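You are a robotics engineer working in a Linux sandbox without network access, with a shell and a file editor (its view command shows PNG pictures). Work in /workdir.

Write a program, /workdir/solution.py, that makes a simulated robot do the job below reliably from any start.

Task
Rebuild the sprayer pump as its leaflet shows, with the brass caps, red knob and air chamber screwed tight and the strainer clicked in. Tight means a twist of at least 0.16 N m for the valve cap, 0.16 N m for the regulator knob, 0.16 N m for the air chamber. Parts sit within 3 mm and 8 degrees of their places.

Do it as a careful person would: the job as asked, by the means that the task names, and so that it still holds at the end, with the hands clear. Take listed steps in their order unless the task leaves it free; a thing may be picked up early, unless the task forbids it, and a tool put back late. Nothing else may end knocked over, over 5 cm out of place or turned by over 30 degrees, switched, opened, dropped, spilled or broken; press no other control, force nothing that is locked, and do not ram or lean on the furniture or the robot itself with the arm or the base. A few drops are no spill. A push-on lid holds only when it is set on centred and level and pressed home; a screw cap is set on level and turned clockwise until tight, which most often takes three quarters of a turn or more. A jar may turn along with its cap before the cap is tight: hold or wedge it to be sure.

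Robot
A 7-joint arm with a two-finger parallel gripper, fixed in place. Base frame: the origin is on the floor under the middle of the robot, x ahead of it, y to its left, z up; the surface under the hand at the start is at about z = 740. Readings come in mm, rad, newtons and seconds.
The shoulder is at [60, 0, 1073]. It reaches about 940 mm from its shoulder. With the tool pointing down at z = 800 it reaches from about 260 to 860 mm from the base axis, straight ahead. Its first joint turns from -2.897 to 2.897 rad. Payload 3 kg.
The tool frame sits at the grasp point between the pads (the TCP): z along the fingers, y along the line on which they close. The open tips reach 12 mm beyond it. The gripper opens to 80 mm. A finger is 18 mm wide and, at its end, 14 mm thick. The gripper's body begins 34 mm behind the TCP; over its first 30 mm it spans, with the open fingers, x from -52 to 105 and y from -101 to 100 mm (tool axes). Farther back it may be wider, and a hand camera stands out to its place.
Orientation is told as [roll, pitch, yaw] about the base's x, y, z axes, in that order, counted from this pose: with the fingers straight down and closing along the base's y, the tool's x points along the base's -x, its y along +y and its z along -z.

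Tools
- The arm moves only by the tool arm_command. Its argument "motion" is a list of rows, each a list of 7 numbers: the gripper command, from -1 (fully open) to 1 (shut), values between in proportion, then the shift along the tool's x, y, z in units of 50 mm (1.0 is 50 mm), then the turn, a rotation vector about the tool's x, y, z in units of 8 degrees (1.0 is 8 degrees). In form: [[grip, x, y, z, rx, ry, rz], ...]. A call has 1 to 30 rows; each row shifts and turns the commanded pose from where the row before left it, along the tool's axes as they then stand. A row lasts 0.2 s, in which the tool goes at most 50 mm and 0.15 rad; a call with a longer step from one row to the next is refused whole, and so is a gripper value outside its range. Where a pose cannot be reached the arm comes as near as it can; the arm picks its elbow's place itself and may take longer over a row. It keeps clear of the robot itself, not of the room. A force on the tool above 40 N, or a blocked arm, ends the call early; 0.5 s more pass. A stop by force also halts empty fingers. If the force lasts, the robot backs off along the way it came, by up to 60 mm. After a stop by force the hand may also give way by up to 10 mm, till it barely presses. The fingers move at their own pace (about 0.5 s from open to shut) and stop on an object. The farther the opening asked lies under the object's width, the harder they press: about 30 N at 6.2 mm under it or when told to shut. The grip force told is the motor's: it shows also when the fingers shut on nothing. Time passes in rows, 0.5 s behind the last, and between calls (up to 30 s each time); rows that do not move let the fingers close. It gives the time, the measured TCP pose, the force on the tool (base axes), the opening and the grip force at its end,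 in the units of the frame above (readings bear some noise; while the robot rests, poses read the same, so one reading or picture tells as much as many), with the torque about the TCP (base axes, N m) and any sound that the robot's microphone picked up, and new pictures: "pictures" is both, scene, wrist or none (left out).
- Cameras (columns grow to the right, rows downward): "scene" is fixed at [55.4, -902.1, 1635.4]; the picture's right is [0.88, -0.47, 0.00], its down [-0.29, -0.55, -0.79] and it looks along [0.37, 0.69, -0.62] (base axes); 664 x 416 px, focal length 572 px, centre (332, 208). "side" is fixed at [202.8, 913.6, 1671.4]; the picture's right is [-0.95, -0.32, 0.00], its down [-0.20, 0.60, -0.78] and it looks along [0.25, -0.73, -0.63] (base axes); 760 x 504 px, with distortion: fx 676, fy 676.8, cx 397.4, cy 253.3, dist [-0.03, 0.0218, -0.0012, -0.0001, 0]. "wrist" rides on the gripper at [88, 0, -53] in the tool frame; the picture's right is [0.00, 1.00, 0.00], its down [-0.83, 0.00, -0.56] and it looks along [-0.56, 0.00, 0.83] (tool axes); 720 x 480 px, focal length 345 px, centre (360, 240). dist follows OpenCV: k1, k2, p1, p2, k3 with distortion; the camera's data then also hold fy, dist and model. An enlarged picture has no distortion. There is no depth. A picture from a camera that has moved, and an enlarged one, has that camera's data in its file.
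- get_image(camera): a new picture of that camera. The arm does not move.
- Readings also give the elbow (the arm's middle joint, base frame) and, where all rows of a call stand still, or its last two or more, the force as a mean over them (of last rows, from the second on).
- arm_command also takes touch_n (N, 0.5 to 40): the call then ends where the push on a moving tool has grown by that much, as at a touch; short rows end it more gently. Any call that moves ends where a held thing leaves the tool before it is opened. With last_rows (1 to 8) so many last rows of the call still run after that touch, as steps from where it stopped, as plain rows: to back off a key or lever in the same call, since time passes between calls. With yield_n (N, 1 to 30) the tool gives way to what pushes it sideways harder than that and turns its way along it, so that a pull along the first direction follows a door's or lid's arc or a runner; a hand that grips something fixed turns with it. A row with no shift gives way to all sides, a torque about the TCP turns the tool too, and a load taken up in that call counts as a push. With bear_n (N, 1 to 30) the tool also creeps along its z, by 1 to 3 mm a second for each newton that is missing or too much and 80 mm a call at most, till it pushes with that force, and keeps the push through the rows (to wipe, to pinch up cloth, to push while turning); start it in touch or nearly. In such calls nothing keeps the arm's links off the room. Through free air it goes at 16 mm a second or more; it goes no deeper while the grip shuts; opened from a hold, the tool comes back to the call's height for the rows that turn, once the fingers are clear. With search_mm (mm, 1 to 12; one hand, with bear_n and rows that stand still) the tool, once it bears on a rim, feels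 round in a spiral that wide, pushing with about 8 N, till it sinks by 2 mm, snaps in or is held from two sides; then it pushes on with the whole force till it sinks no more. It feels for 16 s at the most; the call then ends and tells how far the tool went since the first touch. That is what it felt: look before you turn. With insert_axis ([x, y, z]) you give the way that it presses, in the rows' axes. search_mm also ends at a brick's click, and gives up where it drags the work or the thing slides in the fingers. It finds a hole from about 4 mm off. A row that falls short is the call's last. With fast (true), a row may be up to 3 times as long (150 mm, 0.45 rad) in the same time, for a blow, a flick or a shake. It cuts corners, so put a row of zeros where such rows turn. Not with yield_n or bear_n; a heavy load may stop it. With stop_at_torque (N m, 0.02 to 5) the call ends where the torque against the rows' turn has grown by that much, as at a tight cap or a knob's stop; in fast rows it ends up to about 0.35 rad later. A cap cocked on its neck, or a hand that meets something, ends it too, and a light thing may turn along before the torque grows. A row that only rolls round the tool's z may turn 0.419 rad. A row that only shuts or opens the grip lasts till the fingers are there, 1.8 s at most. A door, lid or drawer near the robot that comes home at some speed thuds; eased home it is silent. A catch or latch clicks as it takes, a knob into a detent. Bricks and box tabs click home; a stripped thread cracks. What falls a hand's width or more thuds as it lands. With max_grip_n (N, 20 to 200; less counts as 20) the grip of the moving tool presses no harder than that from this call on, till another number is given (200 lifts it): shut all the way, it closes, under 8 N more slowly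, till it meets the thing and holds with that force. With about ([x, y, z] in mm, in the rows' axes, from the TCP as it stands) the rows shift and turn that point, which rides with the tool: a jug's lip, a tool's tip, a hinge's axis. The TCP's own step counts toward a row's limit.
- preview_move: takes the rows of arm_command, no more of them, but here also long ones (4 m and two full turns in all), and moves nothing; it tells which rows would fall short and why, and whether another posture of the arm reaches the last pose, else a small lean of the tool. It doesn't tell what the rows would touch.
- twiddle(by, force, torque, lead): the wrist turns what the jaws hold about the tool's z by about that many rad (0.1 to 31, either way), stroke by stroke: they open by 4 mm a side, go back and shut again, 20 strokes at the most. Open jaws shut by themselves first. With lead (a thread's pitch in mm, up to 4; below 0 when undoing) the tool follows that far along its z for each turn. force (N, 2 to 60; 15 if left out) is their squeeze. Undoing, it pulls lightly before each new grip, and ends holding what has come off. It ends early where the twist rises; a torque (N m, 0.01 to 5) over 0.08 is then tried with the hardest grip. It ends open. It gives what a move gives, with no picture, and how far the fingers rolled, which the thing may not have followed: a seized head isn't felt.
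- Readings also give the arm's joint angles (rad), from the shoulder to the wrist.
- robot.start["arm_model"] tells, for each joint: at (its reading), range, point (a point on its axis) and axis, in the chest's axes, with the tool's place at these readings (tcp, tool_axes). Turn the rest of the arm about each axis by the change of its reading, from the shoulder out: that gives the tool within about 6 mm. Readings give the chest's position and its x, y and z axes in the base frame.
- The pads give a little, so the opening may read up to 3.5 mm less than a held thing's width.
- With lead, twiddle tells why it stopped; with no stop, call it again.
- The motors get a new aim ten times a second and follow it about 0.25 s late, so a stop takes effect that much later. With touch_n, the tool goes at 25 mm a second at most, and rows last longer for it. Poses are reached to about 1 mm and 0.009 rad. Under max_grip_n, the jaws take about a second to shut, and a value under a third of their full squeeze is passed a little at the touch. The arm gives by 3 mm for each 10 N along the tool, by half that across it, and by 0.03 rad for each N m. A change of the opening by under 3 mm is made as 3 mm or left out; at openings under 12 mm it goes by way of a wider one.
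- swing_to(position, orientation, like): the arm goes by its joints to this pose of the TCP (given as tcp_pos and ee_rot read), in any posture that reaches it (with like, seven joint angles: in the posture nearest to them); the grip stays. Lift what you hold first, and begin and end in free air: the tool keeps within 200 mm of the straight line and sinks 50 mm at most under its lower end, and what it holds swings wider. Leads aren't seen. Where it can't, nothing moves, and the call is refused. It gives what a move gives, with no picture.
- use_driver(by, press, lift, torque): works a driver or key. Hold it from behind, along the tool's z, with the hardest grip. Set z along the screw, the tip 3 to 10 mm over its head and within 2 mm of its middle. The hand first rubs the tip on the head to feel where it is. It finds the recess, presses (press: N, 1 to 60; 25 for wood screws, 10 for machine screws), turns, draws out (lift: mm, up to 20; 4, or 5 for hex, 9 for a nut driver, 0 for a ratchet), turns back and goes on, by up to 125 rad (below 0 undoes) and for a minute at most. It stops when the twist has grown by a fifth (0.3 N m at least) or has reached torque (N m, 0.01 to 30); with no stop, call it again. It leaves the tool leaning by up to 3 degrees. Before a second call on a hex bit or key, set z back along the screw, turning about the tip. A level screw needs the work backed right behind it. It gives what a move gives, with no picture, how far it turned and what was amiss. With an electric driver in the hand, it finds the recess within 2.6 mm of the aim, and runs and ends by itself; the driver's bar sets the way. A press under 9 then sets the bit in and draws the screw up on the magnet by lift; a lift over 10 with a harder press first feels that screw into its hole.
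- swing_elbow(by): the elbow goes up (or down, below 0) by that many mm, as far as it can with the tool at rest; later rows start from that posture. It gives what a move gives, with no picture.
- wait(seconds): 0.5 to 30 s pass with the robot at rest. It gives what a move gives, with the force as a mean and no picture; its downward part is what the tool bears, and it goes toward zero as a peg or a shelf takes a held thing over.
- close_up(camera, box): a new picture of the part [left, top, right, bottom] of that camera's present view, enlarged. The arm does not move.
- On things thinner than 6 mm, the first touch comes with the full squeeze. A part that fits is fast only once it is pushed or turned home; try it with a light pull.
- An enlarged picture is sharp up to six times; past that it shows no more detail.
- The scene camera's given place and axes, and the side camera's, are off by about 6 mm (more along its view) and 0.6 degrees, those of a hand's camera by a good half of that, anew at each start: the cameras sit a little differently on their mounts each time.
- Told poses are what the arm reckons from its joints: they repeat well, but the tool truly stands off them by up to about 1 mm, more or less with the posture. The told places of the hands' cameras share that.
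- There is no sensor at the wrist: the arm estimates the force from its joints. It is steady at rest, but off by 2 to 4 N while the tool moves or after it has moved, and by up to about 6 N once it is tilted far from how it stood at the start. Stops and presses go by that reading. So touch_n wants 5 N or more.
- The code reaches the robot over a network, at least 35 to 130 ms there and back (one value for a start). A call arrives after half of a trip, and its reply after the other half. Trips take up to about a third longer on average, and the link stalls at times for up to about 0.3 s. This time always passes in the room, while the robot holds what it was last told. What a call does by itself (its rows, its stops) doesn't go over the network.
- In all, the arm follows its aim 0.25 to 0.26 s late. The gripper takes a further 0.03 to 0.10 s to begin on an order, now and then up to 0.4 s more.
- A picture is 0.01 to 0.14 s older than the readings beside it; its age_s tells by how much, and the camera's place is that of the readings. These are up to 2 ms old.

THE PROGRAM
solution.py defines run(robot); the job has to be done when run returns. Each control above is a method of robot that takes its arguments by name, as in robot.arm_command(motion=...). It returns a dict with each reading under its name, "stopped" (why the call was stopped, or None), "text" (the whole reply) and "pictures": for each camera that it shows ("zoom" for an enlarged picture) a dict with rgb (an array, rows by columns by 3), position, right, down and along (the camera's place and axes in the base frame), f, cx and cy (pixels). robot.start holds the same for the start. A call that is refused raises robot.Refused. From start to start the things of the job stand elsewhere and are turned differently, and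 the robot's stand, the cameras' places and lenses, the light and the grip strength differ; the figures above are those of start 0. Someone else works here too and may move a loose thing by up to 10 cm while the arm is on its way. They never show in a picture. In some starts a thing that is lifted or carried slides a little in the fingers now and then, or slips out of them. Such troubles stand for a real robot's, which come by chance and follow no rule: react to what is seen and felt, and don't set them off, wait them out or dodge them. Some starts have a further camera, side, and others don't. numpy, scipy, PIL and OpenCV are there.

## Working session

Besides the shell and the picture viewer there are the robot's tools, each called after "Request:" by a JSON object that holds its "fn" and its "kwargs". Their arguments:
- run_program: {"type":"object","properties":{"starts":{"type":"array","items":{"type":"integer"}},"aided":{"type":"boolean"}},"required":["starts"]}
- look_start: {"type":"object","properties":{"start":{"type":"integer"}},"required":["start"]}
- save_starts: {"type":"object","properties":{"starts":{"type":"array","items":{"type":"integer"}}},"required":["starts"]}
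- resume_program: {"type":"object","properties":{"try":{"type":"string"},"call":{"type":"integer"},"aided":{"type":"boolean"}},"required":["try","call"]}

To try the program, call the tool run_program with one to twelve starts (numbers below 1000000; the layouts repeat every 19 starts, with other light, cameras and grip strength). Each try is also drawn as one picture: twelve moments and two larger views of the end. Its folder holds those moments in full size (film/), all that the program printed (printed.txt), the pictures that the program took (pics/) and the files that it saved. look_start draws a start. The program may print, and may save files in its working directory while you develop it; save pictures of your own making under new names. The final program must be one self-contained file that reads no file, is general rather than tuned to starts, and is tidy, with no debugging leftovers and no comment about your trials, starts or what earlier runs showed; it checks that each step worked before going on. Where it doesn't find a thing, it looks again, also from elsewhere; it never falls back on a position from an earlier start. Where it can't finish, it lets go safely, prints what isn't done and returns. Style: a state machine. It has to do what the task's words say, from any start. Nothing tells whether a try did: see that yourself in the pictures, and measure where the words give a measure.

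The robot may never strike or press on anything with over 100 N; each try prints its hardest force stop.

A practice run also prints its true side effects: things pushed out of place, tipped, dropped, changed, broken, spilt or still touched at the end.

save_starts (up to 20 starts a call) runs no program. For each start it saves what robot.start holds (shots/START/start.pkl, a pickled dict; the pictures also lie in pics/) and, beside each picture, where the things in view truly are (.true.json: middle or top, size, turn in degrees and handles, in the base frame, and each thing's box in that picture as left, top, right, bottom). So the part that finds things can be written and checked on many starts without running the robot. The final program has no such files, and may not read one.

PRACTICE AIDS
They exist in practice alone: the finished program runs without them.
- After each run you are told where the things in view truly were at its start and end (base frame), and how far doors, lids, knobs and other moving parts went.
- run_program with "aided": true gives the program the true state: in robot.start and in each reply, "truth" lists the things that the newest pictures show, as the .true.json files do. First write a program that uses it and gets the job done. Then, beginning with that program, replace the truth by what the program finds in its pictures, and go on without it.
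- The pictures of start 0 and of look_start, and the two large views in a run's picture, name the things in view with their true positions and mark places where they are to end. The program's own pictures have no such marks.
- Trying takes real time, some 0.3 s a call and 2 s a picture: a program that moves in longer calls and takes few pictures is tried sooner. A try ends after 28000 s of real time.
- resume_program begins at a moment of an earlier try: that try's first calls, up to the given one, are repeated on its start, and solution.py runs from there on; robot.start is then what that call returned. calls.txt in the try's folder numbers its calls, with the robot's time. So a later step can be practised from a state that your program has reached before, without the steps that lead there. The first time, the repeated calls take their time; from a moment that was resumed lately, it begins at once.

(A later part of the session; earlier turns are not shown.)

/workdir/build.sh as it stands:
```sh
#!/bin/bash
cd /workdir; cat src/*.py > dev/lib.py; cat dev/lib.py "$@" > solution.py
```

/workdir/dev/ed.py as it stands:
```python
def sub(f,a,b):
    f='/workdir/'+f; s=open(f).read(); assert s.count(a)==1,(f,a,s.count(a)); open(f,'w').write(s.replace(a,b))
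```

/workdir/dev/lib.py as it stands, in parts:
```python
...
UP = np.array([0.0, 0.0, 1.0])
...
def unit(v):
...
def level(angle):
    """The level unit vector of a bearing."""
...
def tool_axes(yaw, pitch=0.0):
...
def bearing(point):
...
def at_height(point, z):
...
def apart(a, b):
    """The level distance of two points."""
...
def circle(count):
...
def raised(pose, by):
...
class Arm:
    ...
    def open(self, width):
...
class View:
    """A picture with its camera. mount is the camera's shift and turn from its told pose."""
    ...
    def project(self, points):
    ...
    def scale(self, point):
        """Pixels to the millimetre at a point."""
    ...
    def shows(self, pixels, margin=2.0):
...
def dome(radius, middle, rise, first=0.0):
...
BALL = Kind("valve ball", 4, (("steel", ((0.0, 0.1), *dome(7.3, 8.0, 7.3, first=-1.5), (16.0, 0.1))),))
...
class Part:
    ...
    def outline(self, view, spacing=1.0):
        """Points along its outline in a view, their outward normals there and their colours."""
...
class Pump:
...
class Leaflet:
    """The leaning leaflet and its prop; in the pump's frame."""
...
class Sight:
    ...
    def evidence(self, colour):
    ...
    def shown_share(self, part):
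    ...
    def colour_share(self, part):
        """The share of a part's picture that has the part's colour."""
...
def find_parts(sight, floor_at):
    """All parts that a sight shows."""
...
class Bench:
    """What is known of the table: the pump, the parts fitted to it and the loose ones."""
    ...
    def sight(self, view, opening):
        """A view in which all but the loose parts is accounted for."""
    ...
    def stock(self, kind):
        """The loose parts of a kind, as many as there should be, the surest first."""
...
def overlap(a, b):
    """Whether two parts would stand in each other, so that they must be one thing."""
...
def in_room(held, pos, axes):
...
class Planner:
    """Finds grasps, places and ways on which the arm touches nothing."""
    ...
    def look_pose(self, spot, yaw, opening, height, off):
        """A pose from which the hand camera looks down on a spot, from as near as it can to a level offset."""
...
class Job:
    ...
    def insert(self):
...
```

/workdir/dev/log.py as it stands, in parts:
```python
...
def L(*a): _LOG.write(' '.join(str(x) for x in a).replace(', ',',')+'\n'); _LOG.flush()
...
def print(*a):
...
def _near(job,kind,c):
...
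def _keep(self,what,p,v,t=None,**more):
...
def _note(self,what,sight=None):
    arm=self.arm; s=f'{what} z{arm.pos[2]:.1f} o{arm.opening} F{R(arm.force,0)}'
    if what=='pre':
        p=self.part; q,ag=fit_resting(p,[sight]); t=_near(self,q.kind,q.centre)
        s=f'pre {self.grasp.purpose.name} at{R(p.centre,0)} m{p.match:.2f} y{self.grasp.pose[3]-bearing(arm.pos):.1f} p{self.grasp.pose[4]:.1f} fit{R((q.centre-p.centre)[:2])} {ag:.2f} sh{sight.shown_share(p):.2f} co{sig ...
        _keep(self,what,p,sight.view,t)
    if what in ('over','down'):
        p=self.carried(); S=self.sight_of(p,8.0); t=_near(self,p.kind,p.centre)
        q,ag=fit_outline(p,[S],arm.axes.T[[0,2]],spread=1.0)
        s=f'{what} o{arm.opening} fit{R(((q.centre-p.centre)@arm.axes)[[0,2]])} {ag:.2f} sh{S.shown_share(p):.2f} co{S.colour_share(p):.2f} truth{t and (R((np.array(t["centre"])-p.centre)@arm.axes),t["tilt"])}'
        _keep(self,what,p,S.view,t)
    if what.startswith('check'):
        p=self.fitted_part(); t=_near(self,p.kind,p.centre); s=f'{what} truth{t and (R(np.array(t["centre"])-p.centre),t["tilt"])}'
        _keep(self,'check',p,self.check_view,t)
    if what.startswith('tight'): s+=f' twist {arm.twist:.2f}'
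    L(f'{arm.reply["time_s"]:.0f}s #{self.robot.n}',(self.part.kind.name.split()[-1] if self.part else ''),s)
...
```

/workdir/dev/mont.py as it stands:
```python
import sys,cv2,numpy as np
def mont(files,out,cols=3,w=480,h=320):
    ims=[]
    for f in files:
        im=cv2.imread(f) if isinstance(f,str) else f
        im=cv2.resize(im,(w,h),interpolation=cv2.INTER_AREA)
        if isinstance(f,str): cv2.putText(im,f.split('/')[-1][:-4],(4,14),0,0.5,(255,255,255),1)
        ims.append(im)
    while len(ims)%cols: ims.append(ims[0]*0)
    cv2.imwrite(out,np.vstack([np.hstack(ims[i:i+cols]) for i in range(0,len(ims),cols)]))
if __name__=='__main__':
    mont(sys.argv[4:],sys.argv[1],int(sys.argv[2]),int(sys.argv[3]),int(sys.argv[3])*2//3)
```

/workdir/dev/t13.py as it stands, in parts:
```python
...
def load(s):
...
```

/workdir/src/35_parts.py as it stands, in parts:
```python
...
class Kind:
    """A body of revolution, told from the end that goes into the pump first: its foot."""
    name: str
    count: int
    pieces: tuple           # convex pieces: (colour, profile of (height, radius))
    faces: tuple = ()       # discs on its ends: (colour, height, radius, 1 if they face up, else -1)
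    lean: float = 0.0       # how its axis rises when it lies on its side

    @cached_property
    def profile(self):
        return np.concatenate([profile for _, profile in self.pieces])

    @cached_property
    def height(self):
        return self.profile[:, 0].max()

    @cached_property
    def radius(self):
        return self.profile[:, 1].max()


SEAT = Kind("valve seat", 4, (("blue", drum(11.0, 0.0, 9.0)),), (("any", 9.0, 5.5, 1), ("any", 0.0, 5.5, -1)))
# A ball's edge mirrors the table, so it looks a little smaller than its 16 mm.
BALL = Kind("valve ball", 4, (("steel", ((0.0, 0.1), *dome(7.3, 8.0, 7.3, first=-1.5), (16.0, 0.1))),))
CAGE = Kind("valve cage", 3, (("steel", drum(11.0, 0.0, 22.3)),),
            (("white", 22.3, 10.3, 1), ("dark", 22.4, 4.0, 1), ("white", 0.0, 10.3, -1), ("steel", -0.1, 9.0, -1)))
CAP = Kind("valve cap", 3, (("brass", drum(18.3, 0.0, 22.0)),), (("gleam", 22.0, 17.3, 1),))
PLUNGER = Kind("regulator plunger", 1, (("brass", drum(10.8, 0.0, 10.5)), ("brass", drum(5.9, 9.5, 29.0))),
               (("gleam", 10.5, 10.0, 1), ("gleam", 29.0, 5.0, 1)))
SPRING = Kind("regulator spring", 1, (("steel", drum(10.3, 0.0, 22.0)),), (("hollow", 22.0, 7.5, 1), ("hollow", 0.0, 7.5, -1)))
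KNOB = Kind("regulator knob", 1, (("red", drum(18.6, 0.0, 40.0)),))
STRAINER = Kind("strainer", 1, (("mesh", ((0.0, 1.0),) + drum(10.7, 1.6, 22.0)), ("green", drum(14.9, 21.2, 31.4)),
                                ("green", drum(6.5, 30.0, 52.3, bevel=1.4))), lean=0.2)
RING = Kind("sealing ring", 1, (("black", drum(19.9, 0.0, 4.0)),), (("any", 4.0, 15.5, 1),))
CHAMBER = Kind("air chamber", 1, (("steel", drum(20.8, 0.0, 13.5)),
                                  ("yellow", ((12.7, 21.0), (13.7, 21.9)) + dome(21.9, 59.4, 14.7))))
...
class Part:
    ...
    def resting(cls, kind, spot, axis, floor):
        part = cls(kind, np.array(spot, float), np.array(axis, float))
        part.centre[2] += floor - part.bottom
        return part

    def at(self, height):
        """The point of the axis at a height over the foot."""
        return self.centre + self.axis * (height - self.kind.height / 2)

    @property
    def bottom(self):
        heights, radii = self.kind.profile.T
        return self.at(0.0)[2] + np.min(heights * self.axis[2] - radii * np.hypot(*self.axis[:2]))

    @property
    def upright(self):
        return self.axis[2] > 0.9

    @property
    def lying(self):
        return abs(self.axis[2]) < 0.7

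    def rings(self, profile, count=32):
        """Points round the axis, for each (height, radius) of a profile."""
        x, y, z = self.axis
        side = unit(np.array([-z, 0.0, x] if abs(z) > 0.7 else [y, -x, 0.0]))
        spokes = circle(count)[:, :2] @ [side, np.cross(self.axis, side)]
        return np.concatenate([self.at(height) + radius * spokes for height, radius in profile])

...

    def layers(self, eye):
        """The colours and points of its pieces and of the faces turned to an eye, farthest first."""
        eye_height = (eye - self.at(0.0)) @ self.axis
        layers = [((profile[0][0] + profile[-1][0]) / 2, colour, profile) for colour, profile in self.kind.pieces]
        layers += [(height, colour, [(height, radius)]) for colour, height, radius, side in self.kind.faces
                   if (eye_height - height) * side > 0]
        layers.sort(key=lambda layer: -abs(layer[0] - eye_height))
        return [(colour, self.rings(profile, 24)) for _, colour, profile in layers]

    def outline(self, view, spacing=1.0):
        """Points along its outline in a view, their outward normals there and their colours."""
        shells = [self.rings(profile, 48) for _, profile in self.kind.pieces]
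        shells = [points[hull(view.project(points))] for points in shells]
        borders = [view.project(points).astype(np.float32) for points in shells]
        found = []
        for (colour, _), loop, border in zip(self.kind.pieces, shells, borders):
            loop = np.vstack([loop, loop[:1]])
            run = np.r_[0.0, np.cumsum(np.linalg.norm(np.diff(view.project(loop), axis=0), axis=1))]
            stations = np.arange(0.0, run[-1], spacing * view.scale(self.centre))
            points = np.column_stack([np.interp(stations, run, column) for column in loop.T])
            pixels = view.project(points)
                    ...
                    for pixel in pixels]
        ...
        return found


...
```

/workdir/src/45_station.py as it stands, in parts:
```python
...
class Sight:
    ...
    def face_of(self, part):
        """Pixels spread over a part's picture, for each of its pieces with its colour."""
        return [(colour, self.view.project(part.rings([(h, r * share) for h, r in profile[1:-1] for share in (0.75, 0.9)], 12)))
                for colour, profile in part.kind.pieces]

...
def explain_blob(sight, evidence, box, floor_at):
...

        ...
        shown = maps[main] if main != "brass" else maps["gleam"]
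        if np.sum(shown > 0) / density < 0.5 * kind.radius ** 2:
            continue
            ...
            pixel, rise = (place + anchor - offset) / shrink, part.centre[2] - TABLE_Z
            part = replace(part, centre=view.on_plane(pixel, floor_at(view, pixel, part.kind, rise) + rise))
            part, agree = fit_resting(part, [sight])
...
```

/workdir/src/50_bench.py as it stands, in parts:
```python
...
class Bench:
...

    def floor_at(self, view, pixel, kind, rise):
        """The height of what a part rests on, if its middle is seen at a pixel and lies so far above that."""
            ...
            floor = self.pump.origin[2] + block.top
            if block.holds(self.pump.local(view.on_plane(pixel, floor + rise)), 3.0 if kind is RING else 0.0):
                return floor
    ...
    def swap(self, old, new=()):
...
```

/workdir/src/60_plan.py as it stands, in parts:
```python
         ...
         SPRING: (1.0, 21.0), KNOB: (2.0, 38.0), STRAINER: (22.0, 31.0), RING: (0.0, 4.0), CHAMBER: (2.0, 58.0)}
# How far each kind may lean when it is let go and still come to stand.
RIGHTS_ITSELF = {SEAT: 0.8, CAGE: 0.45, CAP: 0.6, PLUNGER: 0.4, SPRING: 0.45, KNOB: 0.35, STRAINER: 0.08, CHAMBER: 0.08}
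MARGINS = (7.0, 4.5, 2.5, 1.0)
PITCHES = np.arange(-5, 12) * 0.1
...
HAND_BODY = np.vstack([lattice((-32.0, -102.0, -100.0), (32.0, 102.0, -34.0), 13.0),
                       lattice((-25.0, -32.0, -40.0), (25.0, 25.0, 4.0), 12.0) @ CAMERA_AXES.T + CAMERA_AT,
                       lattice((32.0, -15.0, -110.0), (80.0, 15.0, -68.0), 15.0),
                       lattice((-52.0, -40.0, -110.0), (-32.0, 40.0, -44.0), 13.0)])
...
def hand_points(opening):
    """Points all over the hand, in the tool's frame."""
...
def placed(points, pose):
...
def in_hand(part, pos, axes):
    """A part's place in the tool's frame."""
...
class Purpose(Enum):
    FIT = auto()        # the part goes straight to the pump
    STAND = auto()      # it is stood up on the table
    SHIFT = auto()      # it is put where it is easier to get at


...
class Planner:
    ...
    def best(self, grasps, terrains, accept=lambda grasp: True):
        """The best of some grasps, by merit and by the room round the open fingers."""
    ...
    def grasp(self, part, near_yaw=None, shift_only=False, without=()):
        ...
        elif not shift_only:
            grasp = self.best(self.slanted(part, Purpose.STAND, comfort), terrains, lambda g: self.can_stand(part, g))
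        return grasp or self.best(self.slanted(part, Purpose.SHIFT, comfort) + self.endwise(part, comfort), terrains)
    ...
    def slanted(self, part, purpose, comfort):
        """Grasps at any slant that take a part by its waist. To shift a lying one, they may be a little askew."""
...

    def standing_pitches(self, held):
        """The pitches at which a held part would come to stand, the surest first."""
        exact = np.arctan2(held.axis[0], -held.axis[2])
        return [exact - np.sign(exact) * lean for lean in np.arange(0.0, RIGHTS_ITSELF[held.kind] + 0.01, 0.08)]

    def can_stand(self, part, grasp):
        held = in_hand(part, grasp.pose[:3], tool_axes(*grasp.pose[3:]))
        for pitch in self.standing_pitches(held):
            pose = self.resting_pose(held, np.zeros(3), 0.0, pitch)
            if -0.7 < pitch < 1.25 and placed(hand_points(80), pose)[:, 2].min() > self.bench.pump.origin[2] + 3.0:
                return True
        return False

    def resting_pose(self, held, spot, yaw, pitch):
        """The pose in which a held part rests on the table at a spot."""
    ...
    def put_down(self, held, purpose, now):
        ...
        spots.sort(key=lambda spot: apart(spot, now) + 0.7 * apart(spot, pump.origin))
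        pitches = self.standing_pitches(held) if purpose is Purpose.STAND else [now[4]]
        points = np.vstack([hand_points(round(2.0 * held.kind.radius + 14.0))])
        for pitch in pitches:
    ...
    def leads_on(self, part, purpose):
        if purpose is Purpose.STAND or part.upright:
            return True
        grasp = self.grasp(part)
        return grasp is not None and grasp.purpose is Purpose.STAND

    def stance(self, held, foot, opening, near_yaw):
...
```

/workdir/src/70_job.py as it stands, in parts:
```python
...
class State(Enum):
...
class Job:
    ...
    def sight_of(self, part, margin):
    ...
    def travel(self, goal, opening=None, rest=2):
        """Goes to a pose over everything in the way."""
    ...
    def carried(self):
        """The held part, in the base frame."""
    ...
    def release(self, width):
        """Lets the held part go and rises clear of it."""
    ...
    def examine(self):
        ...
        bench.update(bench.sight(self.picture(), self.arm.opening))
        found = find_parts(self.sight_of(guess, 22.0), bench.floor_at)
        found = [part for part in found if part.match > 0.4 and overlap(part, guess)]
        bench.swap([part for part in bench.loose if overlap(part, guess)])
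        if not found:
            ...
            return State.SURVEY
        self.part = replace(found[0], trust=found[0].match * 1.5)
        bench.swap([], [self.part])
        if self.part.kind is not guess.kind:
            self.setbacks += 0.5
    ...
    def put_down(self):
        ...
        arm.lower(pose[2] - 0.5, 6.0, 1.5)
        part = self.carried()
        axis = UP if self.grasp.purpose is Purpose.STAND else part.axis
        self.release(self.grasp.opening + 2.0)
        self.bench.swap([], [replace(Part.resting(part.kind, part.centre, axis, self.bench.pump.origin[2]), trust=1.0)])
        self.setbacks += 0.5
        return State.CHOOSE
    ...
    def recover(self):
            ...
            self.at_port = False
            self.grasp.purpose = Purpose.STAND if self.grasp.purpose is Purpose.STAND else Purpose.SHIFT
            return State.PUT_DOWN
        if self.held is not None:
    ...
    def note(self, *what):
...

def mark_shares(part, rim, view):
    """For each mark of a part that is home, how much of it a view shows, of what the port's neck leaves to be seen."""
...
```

View /workdir/dev/m.png

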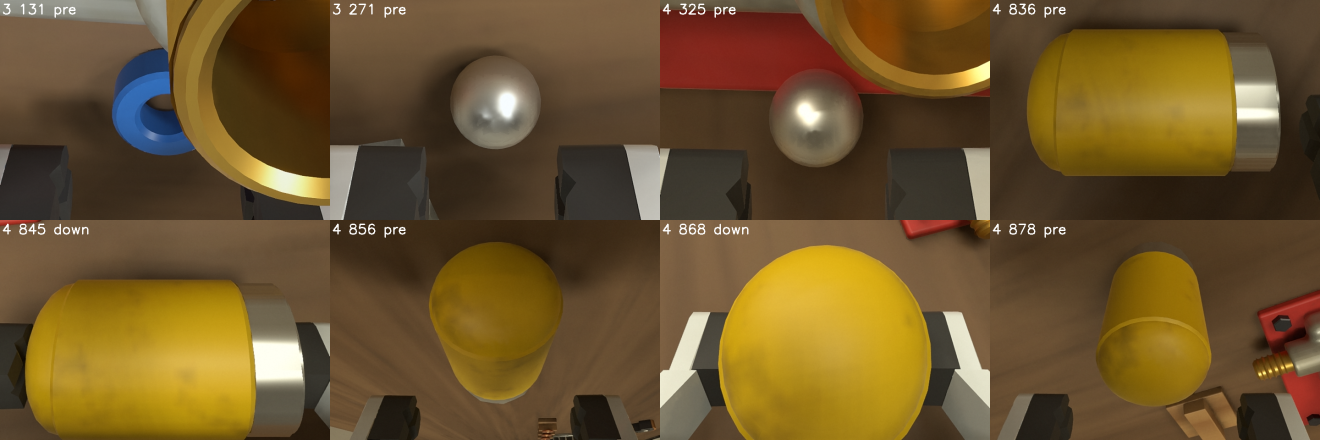

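```bash
cd /workdir
for f in runs/01[3-9]_*/log.txt runs/02*/log.txt; do n=$(grep -c "left the tool\|slipped" $f); [ $n -gt 0 ] && { echo "== $f"; grep -B1 "left the tool" $f | grep -v '^--' | cut -c1-100; }; done 2>/dev/null | head -60
```

```text
== runs/016_start2/log.txt
tips -5 ask 37.5 z762.3 o37.8 g0.8 3.1 2.8 o38.7 co0.83 ([0.5,0.4,-0.5],[40.0,40.0,4.0],0)
  #81 arm_command stopped in row 2: the held thing left the tool; the commanded pose is now the meas
!! 81 pick: stopped in row 2: the held thing left the tool; the commanded pose is now the measured o
tips -5 ask 37.5 z762.0 o38.1 g2.2 2.9 3.4 o38.7 co0.85 ([0.7,-0.8,-1.5],[40.0,40.0,4.0],0)
  #131 arm_command stopped in row 4: the held thing left the tool; the commanded pose is now the mea
!! 131 pick: stopped in row 4: the held thing left the tool; the commanded pose is now the measured 
== runs/017_start11/log.txt
179s #112 seat in high 0.2 z798.5 o20.8 F[-1.0,0.0,7.0]
  #115 arm_command stopped in row 2: the held thing left the tool; the commanded pose is now the mea
!! 115 insert: stopped in row 2: the held thing left the tool; the commanded pose is now the measure
== runs/017_start4/log.txt
89s #53 seat in high 0.3 z799.6 o20.5 F[-5.0,1.0,7.0]
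  #57 arm_command stopped in row 1: the held thing left the tool; the commanded pose is now the meas
!! 57 check: stopped in row 1: the held thing left the tool; the commanded pose is now the measured 
187s #121 seat in high 0.3 z799.6 o20.5 F[-4.0,1.0,6.0]
  #125 arm_command stopped in row 1: the held thing left the tool; the commanded pose is now the mea
!! 125 check: stopped in row 1: the held thing left the tool; the commanded pose is now the measured
== runs/017_start7/log.txt
149s #111 seat in high 0.0 z799.3 o20.8 F[-2.0,-1.0,5.0]
  #114 arm_command stopped in row 2: the held thing left the tool; the commanded pose is now the mea
!! 114 insert: stopped in row 2: the held thing left the tool; the commanded pose is now the measure
== runs/017_start8/log.txt
56s #34 seat pre FIT at[575.0,302.0,746.0] m0.95 y0.1 p0.0 fit[-0.1,-0.1] 1.00 sh1.00 co1.00 truth[-
  #44 arm_command stopped in row 10: the held thing left the tool; the commanded pose is now the mea
667s #432 cap pre FIT at[610.0,-371.0,752.0] m0.92 y0.1 p0.0 fit[-0.7,0.3] 0.97 sh1.00 co1.00 truthN
  #442 arm_command stopped in row 6: the held thing left the tool; the commanded pose is now the mea
== runs/018_start2/log.txt
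t 1.8 z 769.2 o 6.1 29.4 [0.8,-2.7,0.8]
  #40 arm_command stopped in row 5: the held thing left the tool; the commanded pose is now the meas
!! 40 pick: stopped in row 5: the held thing left the tool; the commanded pose is now the measured o
== runs/026_start4/log.txt
1646s #878 chamber pre FIT at[605.0,-315.0,778.0] m0.97 y0.1 p0.0 fit[0.2,0.3] 0.89 sh1.00 co0.78 tr
  #887 arm_command stopped in row 2: the held thing left the tool; the commanded pose is now the mea
```

```bash
cd /workdir && cat > dev/rp.py <<'E'
"""helpers: pictures of a run"""
import sys,pickle,json,glob,cv2,numpy as np; sys.path.insert(0,'/workdir/dev')
from lib import *
from mont import mont
class Run:
    def __init__(s,name):
        s.d=f'/workdir/runs/{name}'; s.D=pickle.load(open(s.d+'/rec.pkl','rb')); r=s.D['rec'][0]
        s.mount,s.cast=r['mount'],r['cast']; s.bench=Bench(Pump(*s.D['pump']),Leaflet(*s.D['leaflet']))
        s.files=sorted(glob.glob(s.d+'/pics/*.png'),key=lambda f:int(f.split('/')[-1].split('_')[0]))
    def view(s,f):
        j=json.load(open(f[:-4]+'.json')); j={k:np.array(v) if isinstance(v,list) else v for k,v in j.items()}
        j['rgb']=cv2.imread(f)[...,::-1]; return View(j,s.mount,s.cast)
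def draw(im,v,p,c=(0,255,0)):
    for pts,_,_ in p.outline(v):
        for x in v.project(pts): cv2.circle(im,tuple(int(a) for a in x),1,c,-1)
    return im
def bgr(v): return np.ascontiguousarray(v.rgb[...,::-1]).astype(np.uint8)
E
ls runs/026_start4/pics | grep png | sed -n 48,75p | tr '\n' ' '; cat runs/026_start4/pics/$(ls runs/026_start4/pics | grep json | grep -v true | sed -n 50p) | cut -c1-400; grep -n "image\|close_up" runs/026_start4/calls.txt | awk '$1+0>240 && $1+0<330' | cut -d: -f2 | tr '\n' ';'
```

```text
250_wrist.png 251_zoom.png 254_zoom.png 261_zoom.png 276_zoom.png 281_wrist.png 282_zoom.png 285_wrist.png 288_wrist.png 291_wrist.png 293_wrist.png 296_wrist.png 298_wrist.png 300_wrist.png 304_wrist.png 305_zoom.png 308_wrist.png 311_wrist.png 313_wrist.png 315_wrist.png 319_wrist.png 321_wrist.png 323_wrist.png 326_wrist.png 328_wrist.png 331_wrist.png 333_wrist.png 335_wrist.png {"position": [544.9, -69.3, 828.5], "right": [0.25, 0.9682, 0.0005], "down": [0.8, -0.2068, 0.5633], "along": [0.5454, -0.1404, -0.8262], "f": 1391.3, "cx": 384.2, "cy": -165.4, "age_s": 0.113}
243 320.1 s close_up;247 333.6 s get_image;248 333.9 s close_up;251 337.6 s get_image;254 344.9 s get_image;256 348.5 s get_image;258 352.3 s get_image;261 356.2 s get_image;263 360.3 s get_image;265 364.1 s get_image;268 370.1 s get_image;269 370.5 s close_up;272 374.2 s get_image;275 379.9 s get_image;277 383.5 s get_image;279 387.3 s get_image;282 391.2 s get_image;284 395.2 s get_image;286 399.2 s get_image;289 404.1 s get_image;291 407.1 s get_image;293 410.3 s get_image;295 413.4 s get_image;297 416.7 s get_image;299 420.0 s get_image;301 423.8 s get_image;303 426.9 s get_image;306 432.0 s get_image;308 435.6 s get_image;310 439.3 s get_image;316 447.0 s get_image;318 450.7 s get_image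;321 457.1 s get_image;322 457.5 s close_up;325 462.4 s close_up;
```

```bash
cd /workdir && cat > dev/t16.py <<'E'
from rp import *
R=Run('026_start4'); ims=[]
ball=Part(BALL,np.array([734.3,-271.2,754.3]),UP)
for n in ('281_wrist','282_zoom','304_wrist','305_zoom','285_wrist','308_wrist'):
    v=R.view(f'{R.d}/pics/{n}.png'); S=R.bench.sight(v,60.0); F=find_parts(S,R.bench.floor_at)
    near=[p for p in F if apart(p.centre,ball.centre)<60]
    print(n,[(p.kind.name,p.centre.round(0).tolist(),round(p.match,2),round(S.shown_share(p),2)) for p in near],round(S.shown_share(ball),2),round(S.colour_share(ball),2))
    im=bgr(v); 
    for p in near: draw(im,v,p)
    e=(S.evidence('steel')*127+128).astype(np.uint8); x,y=v.project(ball.centre).astype(int); r=int(v.scale(ball.centre)*35)
    for I in (im,cv2.cvtColor(e,8)):
        I=cv2.copyMakeBorder(I,400,400,400,400,0); ims.append(I[y+400-r:y+400+r,x+400-r:x+400+r] if v.shows(np.array([x,y])) else I)
mont(ims,'/workdir/dev/m.png',6,220,220)
E
cd dev && python3 t16.py
```

```text
281_wrist [('valve ball', [733.0, -272.0, 749.0], 0.3, 1.0)] 1.0 0.9
282_zoom [('valve ball', [733.0, -271.0, 749.0], 0.35, 1.0)] 1.0 0.91
304_wrist [('valve ball', [733.0, -271.0, 749.0], 0.43, 1.0)] 1.0 0.92
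305_zoom [('valve ball', [734.0, -271.0, 755.0], 0.36, 1.0)] 1.0 0.92
285_wrist [('valve ball', [733.0, -273.0, 749.0], 0.26, 1.0)] 1.0 0.9
308_wrist [] 1.0 0.9
```

View /workdir/dev/m.png

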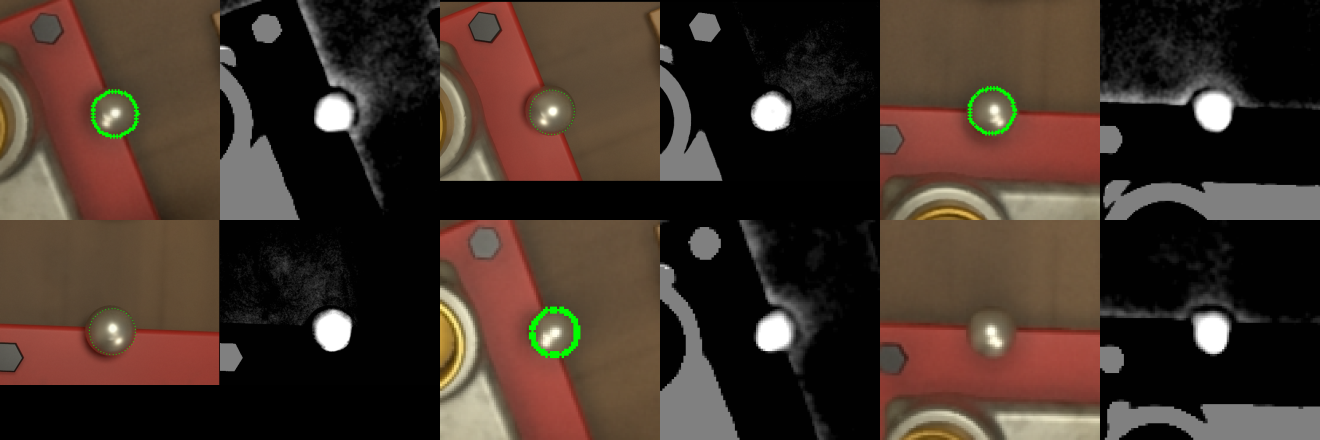

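```bash
cd /workdir && cat dev/t12.py | cut -c1-220; ls runs/026_start4/pics | grep true | head -3
```

```text
from data import *
import sys
for s in map(int,sys.argv[1:]) if len(sys.argv)>1 else range(19):
    D=load(s); B=Bench(D['P']); B.leaflet=Leaflet.find([Sight(v,80) for v in D['V'][1:4]],D['P'])
    for v in D['V']: B.update(B.sight(v,80))
    T={}
    for f in glob.glob(f'/workdir/shots/{s}/**/*.true.json',recursive=True):
        for t in json.load(open(f))['things']: T[(t['name'],tuple(t['centre']))]=t
    stock=[p for k in KINDS for p in B.stock(k)]
    errs=[min([apart(p.centre,c) for p in stock if p.kind.name==n]+[99]) for n,c in T]
    print(s,np.round(B.leaflet.foot[:2],1),round(B.leaflet.turn,3),'miss',[k.name for k in B.missing()],'err',np.round(sorted(errs)[-2:],1),'extra',[(p.kind.name,B.pump.local(p.centre)[:2].round().tolist(),round(p.trust,
```

```bash
cd /workdir && cat > dev/t17.py <<'E'
import rp,lib,sys
from rp import *
import data
def setr(r):
    object.__setattr__(BALL,'pieces',(("steel", ((0.0, 0.1), *dome(r, 8.0, r, first=-1.5), (16.0, 0.1))),))
    for k in ('profile','radius'): BALL.__dict__.pop(k,None)
cases=[]
R=Run('026_start4'); 
for n in ('281_wrist','282_zoom','304_wrist','305_zoom','285_wrist','308_wrist'):
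    v=R.view(f'{R.d}/pics/{n}.png'); cases.append(('plate',R.bench.sight(v,60.0),R.bench,np.array([734.3,-271.2,754.3])))
for name in ('026_start3','026_start5','026_start6','026_start4','020_start15','017_start9','017_start12'):
    try: R=Run(name)
    except Exception as e: print(name,e); continue
    pre=[r for r in R.D['rec'] if r['what']=='pre' and 'ball' in r['kind'] and r['truth']]
    for f in R.files:
        if 'zoom' not in f and 'wrist' not in f: continue
        j=json.load(open(f[:-4]+'.json'))
        for r in pre:
            c=np.array(r['truth']['centre'])
            if 'zoom' in f and apart(j['position'],c)<40 and 170<j['position'][2]-c[2]<190:
                v=R.view(f)
                if np.linalg.norm(v.project(c)-(360,240))<60: cases.append(('zoom',R.bench.sight(v,60.0),R.bench,c))
print(len(cases))
for r in (7.3,7.0,6.7,6.4):
    setr(r); out={'plate':[],'zoom':[]}
    for tag,S,B,c in cases:
        near=[p for p in find_parts(S,B.floor_at) if apart(p.centre,c)<8]
        out[tag].append((near[0].match*(near[0].kind is BALL),apart(near[0].centre,c)) if near else (0,0))
    z=np.array(out['zoom']); print(r,np.array(out['plate'])[:,0].round(2),np.percentile(z[:,0],[0,10,50,90]).round(2),np.percentile(z[:,1],[50,90,100]).round(2))
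E
cd dev && python3 t17.py
```

```text
43
7.3 [0.3  0.35 0.43 0.36 0.26 0.  ] [0.35 0.63 0.78 0.83] [0.55 1.22 1.47]
7.0 [0.56 0.43 0.59 0.53 0.47 0.45] [0.43 0.74 0.83 0.87] [0.52 1.18 1.34]
6.7 [0.68 0.64 0.78 0.6  0.64 0.61] [0.64 0.68 0.79 0.88] [0.71 1.29 1.34]
6.4 [0.81 0.78 0.85 0.71 0.77 0.69] [0.63 0.64 0.73 0.85] [0.81 1.67 1.81]
```

```bash
cd /workdir && python3 - <<'E'
import sys; sys.path.insert(0,'dev')
from ed import sub
sub('src/35_parts.py','''    lean: float = 0.0       # how its axis rises when it lies on its side
''','''    lean: float = 0.0       # how its axis rises when it lies on its side
    core: float = 1.0       # the share of its size that shows its colour; the rest mirrors the table
''')
sub('src/35_parts.py','''# A ball's edge mirrors the table, so it looks a little smaller than its 16 mm.
BALL = Kind("valve ball", 4, (("steel", ((0.0, 0.1), *dome(7.3, 8.0, 7.3, first=-1.5), (16.0, 0.1))),))''',
'''BALL = Kind("valve ball", 4, (("steel", ((0.0, 0.1), *dome(8.0, 8.0, 8.0, first=-1.5), (16.0, 0.1))),), core=0.85)''')
sub('src/35_parts.py','''               (("gleam", 10.5, 10.0, 1), ("gleam", 29.0, 5.0, 1)))''','''               (("gleam", 10.5, 10.0, 1), ("gleam", 29.0, 5.0, 1)), lean=-0.25)''')
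sub('src/35_parts.py','''    @property
    def lying(self):
        return abs(self.axis[2]) < 0.7
''','''    @property
    def lying(self):
        return abs(self.axis[2]) < 0.7

    @property
    def inverted(self):
        return self.axis[2] < -0.9

    def laid(self):
        """Its axis once it has come to rest on its side."""
        return unit(at_height(self.axis, 0.0)) * np.cos(self.kind.lean) + UP * np.sin(self.kind.lean)
''')
sub('src/35_parts.py','''    def layers(self, eye):''','''    def coloured(self, profile, count):
        """Rings round as much of it as shows its colour."""
        return self.centre + (self.rings(profile, count) - self.centre) * self.kind.core

    def layers(self, eye):''')
sub('src/35_parts.py','''(colour, self.rings(profile, 24)) for''','''(colour, self.coloured(profile, 24)) for''')
sub('src/35_parts.py','''shells = [self.rings(profile, 48) for''','''shells = [self.coloured(profile, 48) for''')
sub('src/45_station.py','''self.view.project(part.rings([(h, r * share) for''','''self.view.project(part.coloured([(h, r * share) for''')
sub('src/45_station.py','''np.sum(shown > 0) / density < 0.5 * kind.radius ** 2''','''np.sum(shown > 0) / density < 0.5 * (kind.core * kind.radius) ** 2''')
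sub('src/50_bench.py''',''', 3.0 if kind is RING else 0.0):''',''', 3.0):''')
sub('src/50_bench.py''','''def floor_at(self, view, pixel, kind, rise):''','''def floor_at(self, view, pixel, rise):''')
sub('src/45_station.py''','''floor_at(view, pixel, part.kind, rise)''','''floor_at(view, pixel, rise)''')

sub('src/60_plan.py','''# How far each kind may lean when it is let go and still come to stand.
RIGHTS_ITSELF = {SEAT: 0.8, CAGE: 0.45, CAP: 0.6, PLUNGER: 0.4, SPRING: 0.45, KNOB: 0.35, STRAINER: 0.08, CHAMBER: 0.08}
''','''# How far each kind may lean when it is let go and still come to stand, or to lie.
STANDS_FROM = {SEAT: 0.8, CAGE: 0.45, CAP: 0.6, PLUNGER: 0.4, SPRING: 0.45, KNOB: 0.35, STRAINER: 0.08, CHAMBER: 0.08}
LIES_FROM = {SEAT: 0.2, CAGE: 0.45, CAP: 0.3, KNOB: 0.45}
''')
sub('src/60_plan.py','''    STAND = auto()      # it is stood up on the table
''','''    STAND = auto()      # it is stood up on the table
    LAY = auto()        # it is upside down, and is laid on its side to be stood up next
''')
sub('src/60_plan.py','''            grasp = self.best(self.slanted(part, Purpose.STAND, comfort), terrains, lambda g: self.can_stand(part, g))''',
'''            purpose = Purpose.LAY if part.inverted else Purpose.STAND
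            grasp = self.best([g for g in self.slanted(part, purpose, comfort) if self.can_turn(part, g)], terrains)''')
sub('src/60_plan.py','''    def standing_pitches(self, held):
        """The pitches at which a held part would come to stand, the surest first."""
        exact = np.arctan2(held.axis[0], -held.axis[2])
        return [exact - np.sign(exact) * lean for lean in np.arange(0.0, RIGHTS_ITSELF[held.kind] + 0.01, 0.08)]

    def can_stand(self, part, grasp):
        held = in_hand(part, grasp.pose[:3], tool_axes(*grasp.pose[3:]))
        for pitch in self.standing_pitches(held):
            pose = self.resting_pose(held, np.zeros(3), 0.0, pitch)
            if -0.7 < pitch < 1.25 and placed(hand_points(80), pose)[:, 2].min() > self.bench.pump.origin[2] + 3.0:
                return True
        return False
''','''    def turned_pitches(self, held, purpose):
        """The pitches at which a held part would come to stand or to lie, with the hand clear; the surest first."""
        exact, leeway = np.arctan2(held.axis[0], -held.axis[2]), STANDS_FROM[held.kind]
        if purpose is Purpose.LAY:
            exact, leeway = exact - np.copysign(np.pi / 2, exact), LIES_FROM[held.kind]
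        pitches = exact - np.sign(exact) * np.arange(0.0, leeway + 0.01, 0.05)
        for pitch in pitches[(pitches > -0.7) & (pitches < 1.25)]:
            pose = self.resting_pose(held, np.zeros(3), 0.0, pitch)
            if placed(HAND_BODY, pose)[:, 2].min() > self.bench.pump.origin[2] + 3.0:
                yield pitch

    def can_turn(self, part, grasp):
        held = in_hand(part, grasp.pose[:3], tool_axes(*grasp.pose[3:]))
        return next(self.turned_pitches(held, grasp.purpose), None) is not None
''')
sub('src/60_plan.py','''        pitches = self.standing_pitches(held) if purpose is Purpose.STAND else [now[4]]
''','''        pitches = [now[4]] if purpose is Purpose.SHIFT else self.turned_pitches(held, purpose)
''')
sub('src/60_plan.py','''        if purpose is Purpose.STAND or part.upright:
            return True
        grasp = self.grasp(part)
        return grasp is not None and grasp.purpose is Purpose.STAND
''','''        """Whether a part that is let go like this can be taken for its next handling."""
        part = self.come_to_rest(part, purpose)
        grasp = part.upright or self.grasp(part)
        return part.upright or (grasp is not None and grasp.purpose is not Purpose.SHIFT)

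    def come_to_rest(self, part, purpose):
        axis = UP if purpose is Purpose.STAND else part.laid() if purpose is Purpose.LAY else part.axis
        return replace(Part.resting(part.kind, part.centre, axis, self.bench.pump.origin[2]), trust=1.0)
''')
sub('src/70_job.py','''        part = self.carried()
        axis = UP if self.grasp.purpose is Purpose.STAND else part.axis
        self.release(self.grasp.opening + 2.0)
        self.bench.swap([], [replace(Part.resting(part.kind, part.centre, axis, self.bench.pump.origin[2]), trust=1.0)])
''','''        part = self.planner.come_to_rest(self.carried(), self.grasp.purpose)
        self.release(self.grasp.opening + 2.0)
        self.bench.swap([], [part])
''')
sub('src/70_job.py','''            self.grasp.purpose = Purpose.STAND if self.grasp.purpose is Purpose.STAND else Purpose.SHIFT
''','''            self.grasp.purpose = Purpose.SHIFT if self.grasp.purpose is Purpose.FIT else self.grasp.purpose
''')
E
./build.sh dev/log.py; cat dev/t13.py | cut -c1-200; cat dev/data.py | cut -c1-200
```

```text
import sys,pickle,time; sys.path.insert(0,'/workdir/dev')
from lib import *
import lib
class U(pickle.Unpickler):
    pass
def load(s):
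    B0,start=pickle.load(open(f'/workdir/dev/bench{s}.pkl','rb')); K={k.name:k for k in KINDS}
    B=Bench(B0.pump); B.leaflet=B0.leaflet; B.loose=[replace(p,kind=K[p.kind.name]) for p in B0.loose]; B.loose=[p for k in KINDS for p in B.stock(k)]
    return B,Kinematics(start)
def show(B,PL,p,g):
    n=p.kind.name.split()[-1]
    if g is None: return f'{n}:NONE@{B.pump.local(p.centre).round()[:2]}r{apart(p.centre,(60,0)):.0f}'
    m=max([m for m in MARGINS if B.terrain(m,[p]).shortfall(placed(hand_points(round(g.opening)),g.pose))<=0]+[0])
    return f'{n}:{g.purpose.name[:2]}{"E" if g.span==p.kind.height and p.lying else ""} r{apart(p.centre,(60,0)):.0f} {g.pose[3]-bearing(p.centre):.1f}/{g.pose[4]:.1f} m{m}'
if __name__=='__main__':
  for s in map(int,sys.argv[1:]):
    B,K=load(s); PL=Planner(K,B); out=[]; t0=time.time(); done=[]
    for kind,port in STEPS:
        opts=[(PL.grasp(p),p) for p in B.stock(kind)]; ok=[o for o in opts if o[0]]
        if not ok:
            g,p=opts[0]; bl=PL.blockers(p); out.append(show(B,PL,p,g)+' bl '+str([show(B,PL,b,PL.grasp(b,shift_only=True)) for b in bl]))
        else:
            g,p=max(ok,key=lambda o:(o[0].purpose is Purpose.FIT,o[0].merit)); t=show(B,PL,p,g)
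            if g.purpose is not Purpose.FIT:
                B.loose.remove(p); held=in_hand(p,g.pose[:3],tool_axes(*g.pose[3:]))
                try: PL.put_down(held,g.purpose,raised(g.pose,20))
                except Trouble: t+=' NOROOM'
            if 'NOROOM' in t or t.endswith('m1.0') or 'E r' in t or g.pose[4]>0.75 and g.purpose is Purpose.SHIFT: out.append(t)
        if p in B.loose: B.loose.remove(p)
        B.fitted.append(Part.resting(kind,B.pump.rim(port),UP,B.pump.origin[2]+HOME[kind]))
    print(s,f'{time.time()-t0:.0f}s',' | '.join(out),flush=True)
import sys,pickle,json,time,glob; sys.path.insert(0,'/workdir/dev')
from lib import *
from mont import mont
def load(s):
    D=pickle.load(open(f'/workdir/runs/{"008" if s<10 else "009"}_start{s}/survey.pkl','rb'))
    D['P']=Pump(*D['pump']); D['V']=[View(p,D['mount'],D['cast']) for p in D['survey']]
    return D
def ortho(D,views,xr=(-330,400),yr=(-560,560),cell=1.0,z=0):
    xs,ys=np.arange(xr[1],xr[0],-cell),np.arange(yr[1],yr[0],-cell)
    g=np.stack(np.meshgrid(xs,ys,[z],indexing='ij'),-1)[:,:,0]; W=D['P'].place(g)
    out=np.zeros(g.shape); best=np.full(g.shape[:2],1e9)
    for v in views:
        px=v.project(W); d=np.linalg.norm((W-v.eye)[...,:2],axis=-1)+1e9*(~v.shows(px)|((px[...,1]>322)&(abs(px[...,0]-360)>100)))
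        im=cv2.remap(v.rgb,px[...,0].astype(np.float32),px[...,1].astype(np.float32),cv2.INTER_LINEAR)
        m=d<best; out[m]=im[m]; best[m]=d[m]
    return np.ascontiguousarray(out[...,::-1]).astype(np.uint8)
```

```bash
cd /workdir && python3 - <<'E'
import sys; sys.path.insert(0,'dev')
from ed import sub
sub('src/70_job.py','''        found = find_parts(self.sight_of(guess, 22.0), bench.floor_at)
        found = [part for part in found if part.match > 0.4 and overlap(part, guess)]
''','''        sight = self.sight_of(guess, 22.0)
        found = [part for part in find_parts(sight, bench.floor_at) if part.match > 0.4 and overlap(part, guess)]
''')
sub('src/70_job.py','''        self.part = replace(found[0], trust=found[0].match * 1.5)
        bench.swap([], [self.part])
''','''        part = self.part = replace(found[0], trust=found[0].match * 1.5)
        if part.kind in LIES_FROM and (part.axis @ guess.axis < -0.5 if part.lying else shows_foot(part, sight)):
            part.axis = -part.axis
        self.note("exam", sight)
        bench.swap([], [part])
''')
sub('src/70_job.py','''def mark_shares(''','''def shows_foot(part, sight):
    return False


def mark_shares(''')
sub('dev/log.py','''    if what in ('over','down'):''','''    if what=='exam':
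        p=self.part; t=_near(self,p.kind,p.centre); _keep(self,what,p,sight.view,t)
        if p.upright and not (t and t['tilt']>20): return
        s=f'exam axis{R(p.axis)} m{p.match:.2f} truth{t and (R(np.array(t["centre"])-p.centre),t["tilt"])}'
    if what in ('over','down'):''')
E
cat > dev/flip.py <<'E'
# experiment: turn parts over, look at their feet, turn them back
_FOOT=[]
def shows_foot(part,sight): return _FOOT.pop(0) if _FOOT else False
def setup(job):
    real=job.choose; plan=[SEAT,CAGE,CAP,KNOB,SEAT]; st=dict(kind=None)
    def choose():
        if st['kind'] is None or (not _FOOT and st['n']>=2 and job.bench.loose[-1].upright):
            if st['kind'] is not None:
                p=job.bench.loose[-1]
                for h,off in ((180.0,0),(180.0,25.0),(230.0,40.0)):
                    job.travel(job.planner.look_pose(p.centre,bearing(p.centre)+off/30,60.0,h,level(off)*off),60.0)
                    S=job.sight_of(p,22.0); F=[q for q in find_parts(S,job.bench.floor_at) if overlap(q,p)]
                    t=_near(job,p.kind,p.centre); L('foot',[(q.kind.name,R(q.axis),round(q.match,2)) for q in F],t and t['tilt'])
                    _keep(job,'foot',F[0] if F else p,S.view,t)
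            if not plan: return State.LEAVE
            k=st['kind']=plan.pop(0); st['n']=0; _FOOT[:]=[True]; job.setbacks=0
            p=min([q for q in job.bench.stock(k) if q is not job.bench.loose[-1] and q not in st.get('used',[])] or job.bench.stock(k),key=lambda q:abs(np.hypot(*q.centre[:2])-570))
        else: p=job.bench.loose[-1]
        st['n']+=1; st.setdefault('used',[]).append(p)
        job.part,job.grasp,job.out_of_turn=p,job.planner.grasp(p),False
        return State.EXAMINE
    job.choose=choose; job.insert=lambda: (L('WOULD INSERT'),setattr(job.grasp,'purpose',Purpose.SHIFT),State.PUT_DOWN)[2]
E
./build.sh dev/log.py dev/flip.py; cat > dev/t18.py <<'E'
from t13 import *
B,K=load(6); PL=Planner(K,B)
for k in (SEAT,CAGE,CAP,KNOB):
    p=min(B.stock(k),key=lambda q:abs(np.hypot(*q.centre[:2])-570)); p.axis=-p.axis
    for _ in range(2):
        t0=time.time(); g=PL.grasp(p); t1=time.time(); B.loose.remove(p); held=in_hand(p,g.pose[:3],tool_axes(*g.pose[3:]))
        pose=PL.put_down(held,g.purpose,raised(g.pose,20)); q=in_room(held,pose[:3],tool_axes(*pose[3:]))
        print(k.name,g.purpose.name,g.pose.round(2),'->',pose.round(2),q.axis.round(2),'drop',round(q.bottom-B.pump.origin[2],1),f'{t1-t0:.1f}s {time.time()-t1:.1f}s')
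        p=PL.come_to_rest(q,g.purpose); B.loose.append(p)
E
cd dev; python3 t18.py; python3 t13.py 6 15 3 4 5
```

```text
Still running in the background as job /tmp/bash_jobs.1000/7b72c1687adf (pid 7459).
```

```bash
cat /tmp/bash_jobs.1000/7b72c1687adf/stdout /tmp/bash_jobs.1000/7b72c1687adf/stderr; ps aux | grep "t1[38]" | head -3; kill -- -$(cat /tmp/bash_jobs.1000/7b72c1687adf/pid)
```

```text
(no output)
```

```bash
cd /workdir && cat > dev/t19.py <<'E'
from t13 import *
B,K=load(6); PL=Planner(K,B); B.loose=[]
for k in (SEAT,CAGE,CAP,KNOB,PLUNGER,SPRING):
  for ax in (-UP,level(0.3)*np.cos(k.lean)+UP*np.sin(k.lean),level(1.8)*np.cos(k.lean)+UP*np.sin(k.lean)):
    if ax[2]<-0.9 and k not in LIES_FROM: continue
    p=Part.resting(k,np.array([520.,200,0]),ax,B.pump.origin[2]); B.loose=[p]
    t0=time.time(); g=PL.grasp(p); held=in_hand(p,g.pose[:3],tool_axes(*g.pose[3:]))
    print(k.name,ax.round(1),g.purpose.name,g.pose[2:].round(2),held.centre.round(1),g.purpose is not Purpose.SHIFT and np.round(list(PL.turned_pitches(held,g.purpose))[:2],2),f'{time.time()-t0:.1f}s',flush=True)
E
cd dev; timeout 200 python3 t19.py
```

```text
valve seat [-0. -0. -1.] SHIFT [7.541e+02 4.900e-01 0.000e+00] [0.  0.  9.5] False 1.5s
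valve seat [1.  0.3 0. ] STAND [7.5665e+02 3.0000e-01 4.0000e-01] [-1.8 -0.   5.3] [-0.37] 0.1s
valve seat [-0.2  1.   0. ] STAND [7.5665e+02 1.8000e+00 4.0000e-01] [-1.8  0.   5.3] [-0.37] 0.1s
valve cage [-0. -0. -1.] LAY [ 7.5665e+02  4.9000e-01 -4.0000e-01] [ 1.7 -0.   5.1] [0.87 0.82] 1.8s
valve cage [1.  0.3 0. ] STAND [7.5691e+02 3.0000e-01 8.0000e-01] [-3.8  0.   4.5] [-0.37 -0.32] 0.1s
valve cage [-0.2  1.   0. ] STAND [756.91   1.8    0.8 ] [-3.8 -0.   4.5] [-0.37 -0.32] 0.1s
valve cap [-0. -0. -1.] LAY [ 7.5665e+02  4.9000e-01 -4.0000e-01] [ 1.8 -0.   5.3] [0.97 0.92] 1.3s
valve cap [1.  0.3 0. ] STAND [7.5922e+02 3.0000e-01 6.0000e-01] [0. 0. 1.] [-0.37] 0.1s
valve cap [-0.2  1.   0. ] STAND [7.5922e+02 1.8000e+00 6.0000e-01] [-0. -0.  1.] [-0.37] 0.1s
regulator knob [-0. -0. -1.] LAY [ 7.7512e+02  4.9000e-01 -5.0000e-01] [ 6.8  0.  13.4] [0.97 0.92] 4.8s
regulator knob [1.  0.3 0. ] STAND [7.5939e+02 3.0000e-01 8.0000e-01] [-2.7  0.  -1.8] [-0.42] 0.1s
regulator knob [-0.2  1.   0. ] STAND [759.39   1.8    0.8 ] [-2.7  0.  -1.8] [-0.42] 0.1s
regulator plunger [ 0.9  0.3 -0.2] SHIFT [7.541e+02 3.000e-01 0.000e+00] [-6.3 -0.   4.7] False 0.5s
regulator plunger [-0.2  0.9 -0.2] SHIFT [754.1   1.8   0. ] [-6.3 -0.   4.7] False 0.5s
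regulator spring [1.  0.3 0. ] STAND [7.5691e+02 3.0000e-01 8.0000e-01] [-4.2  0.   5.1] [-0.37 -0.32] 0.1s
regulator spring [-0.2  1.   0. ] STAND [756.91   1.8    0.8 ] [-4.2 -0.   5.1] [-0.37 -0.32] 0.1s
```

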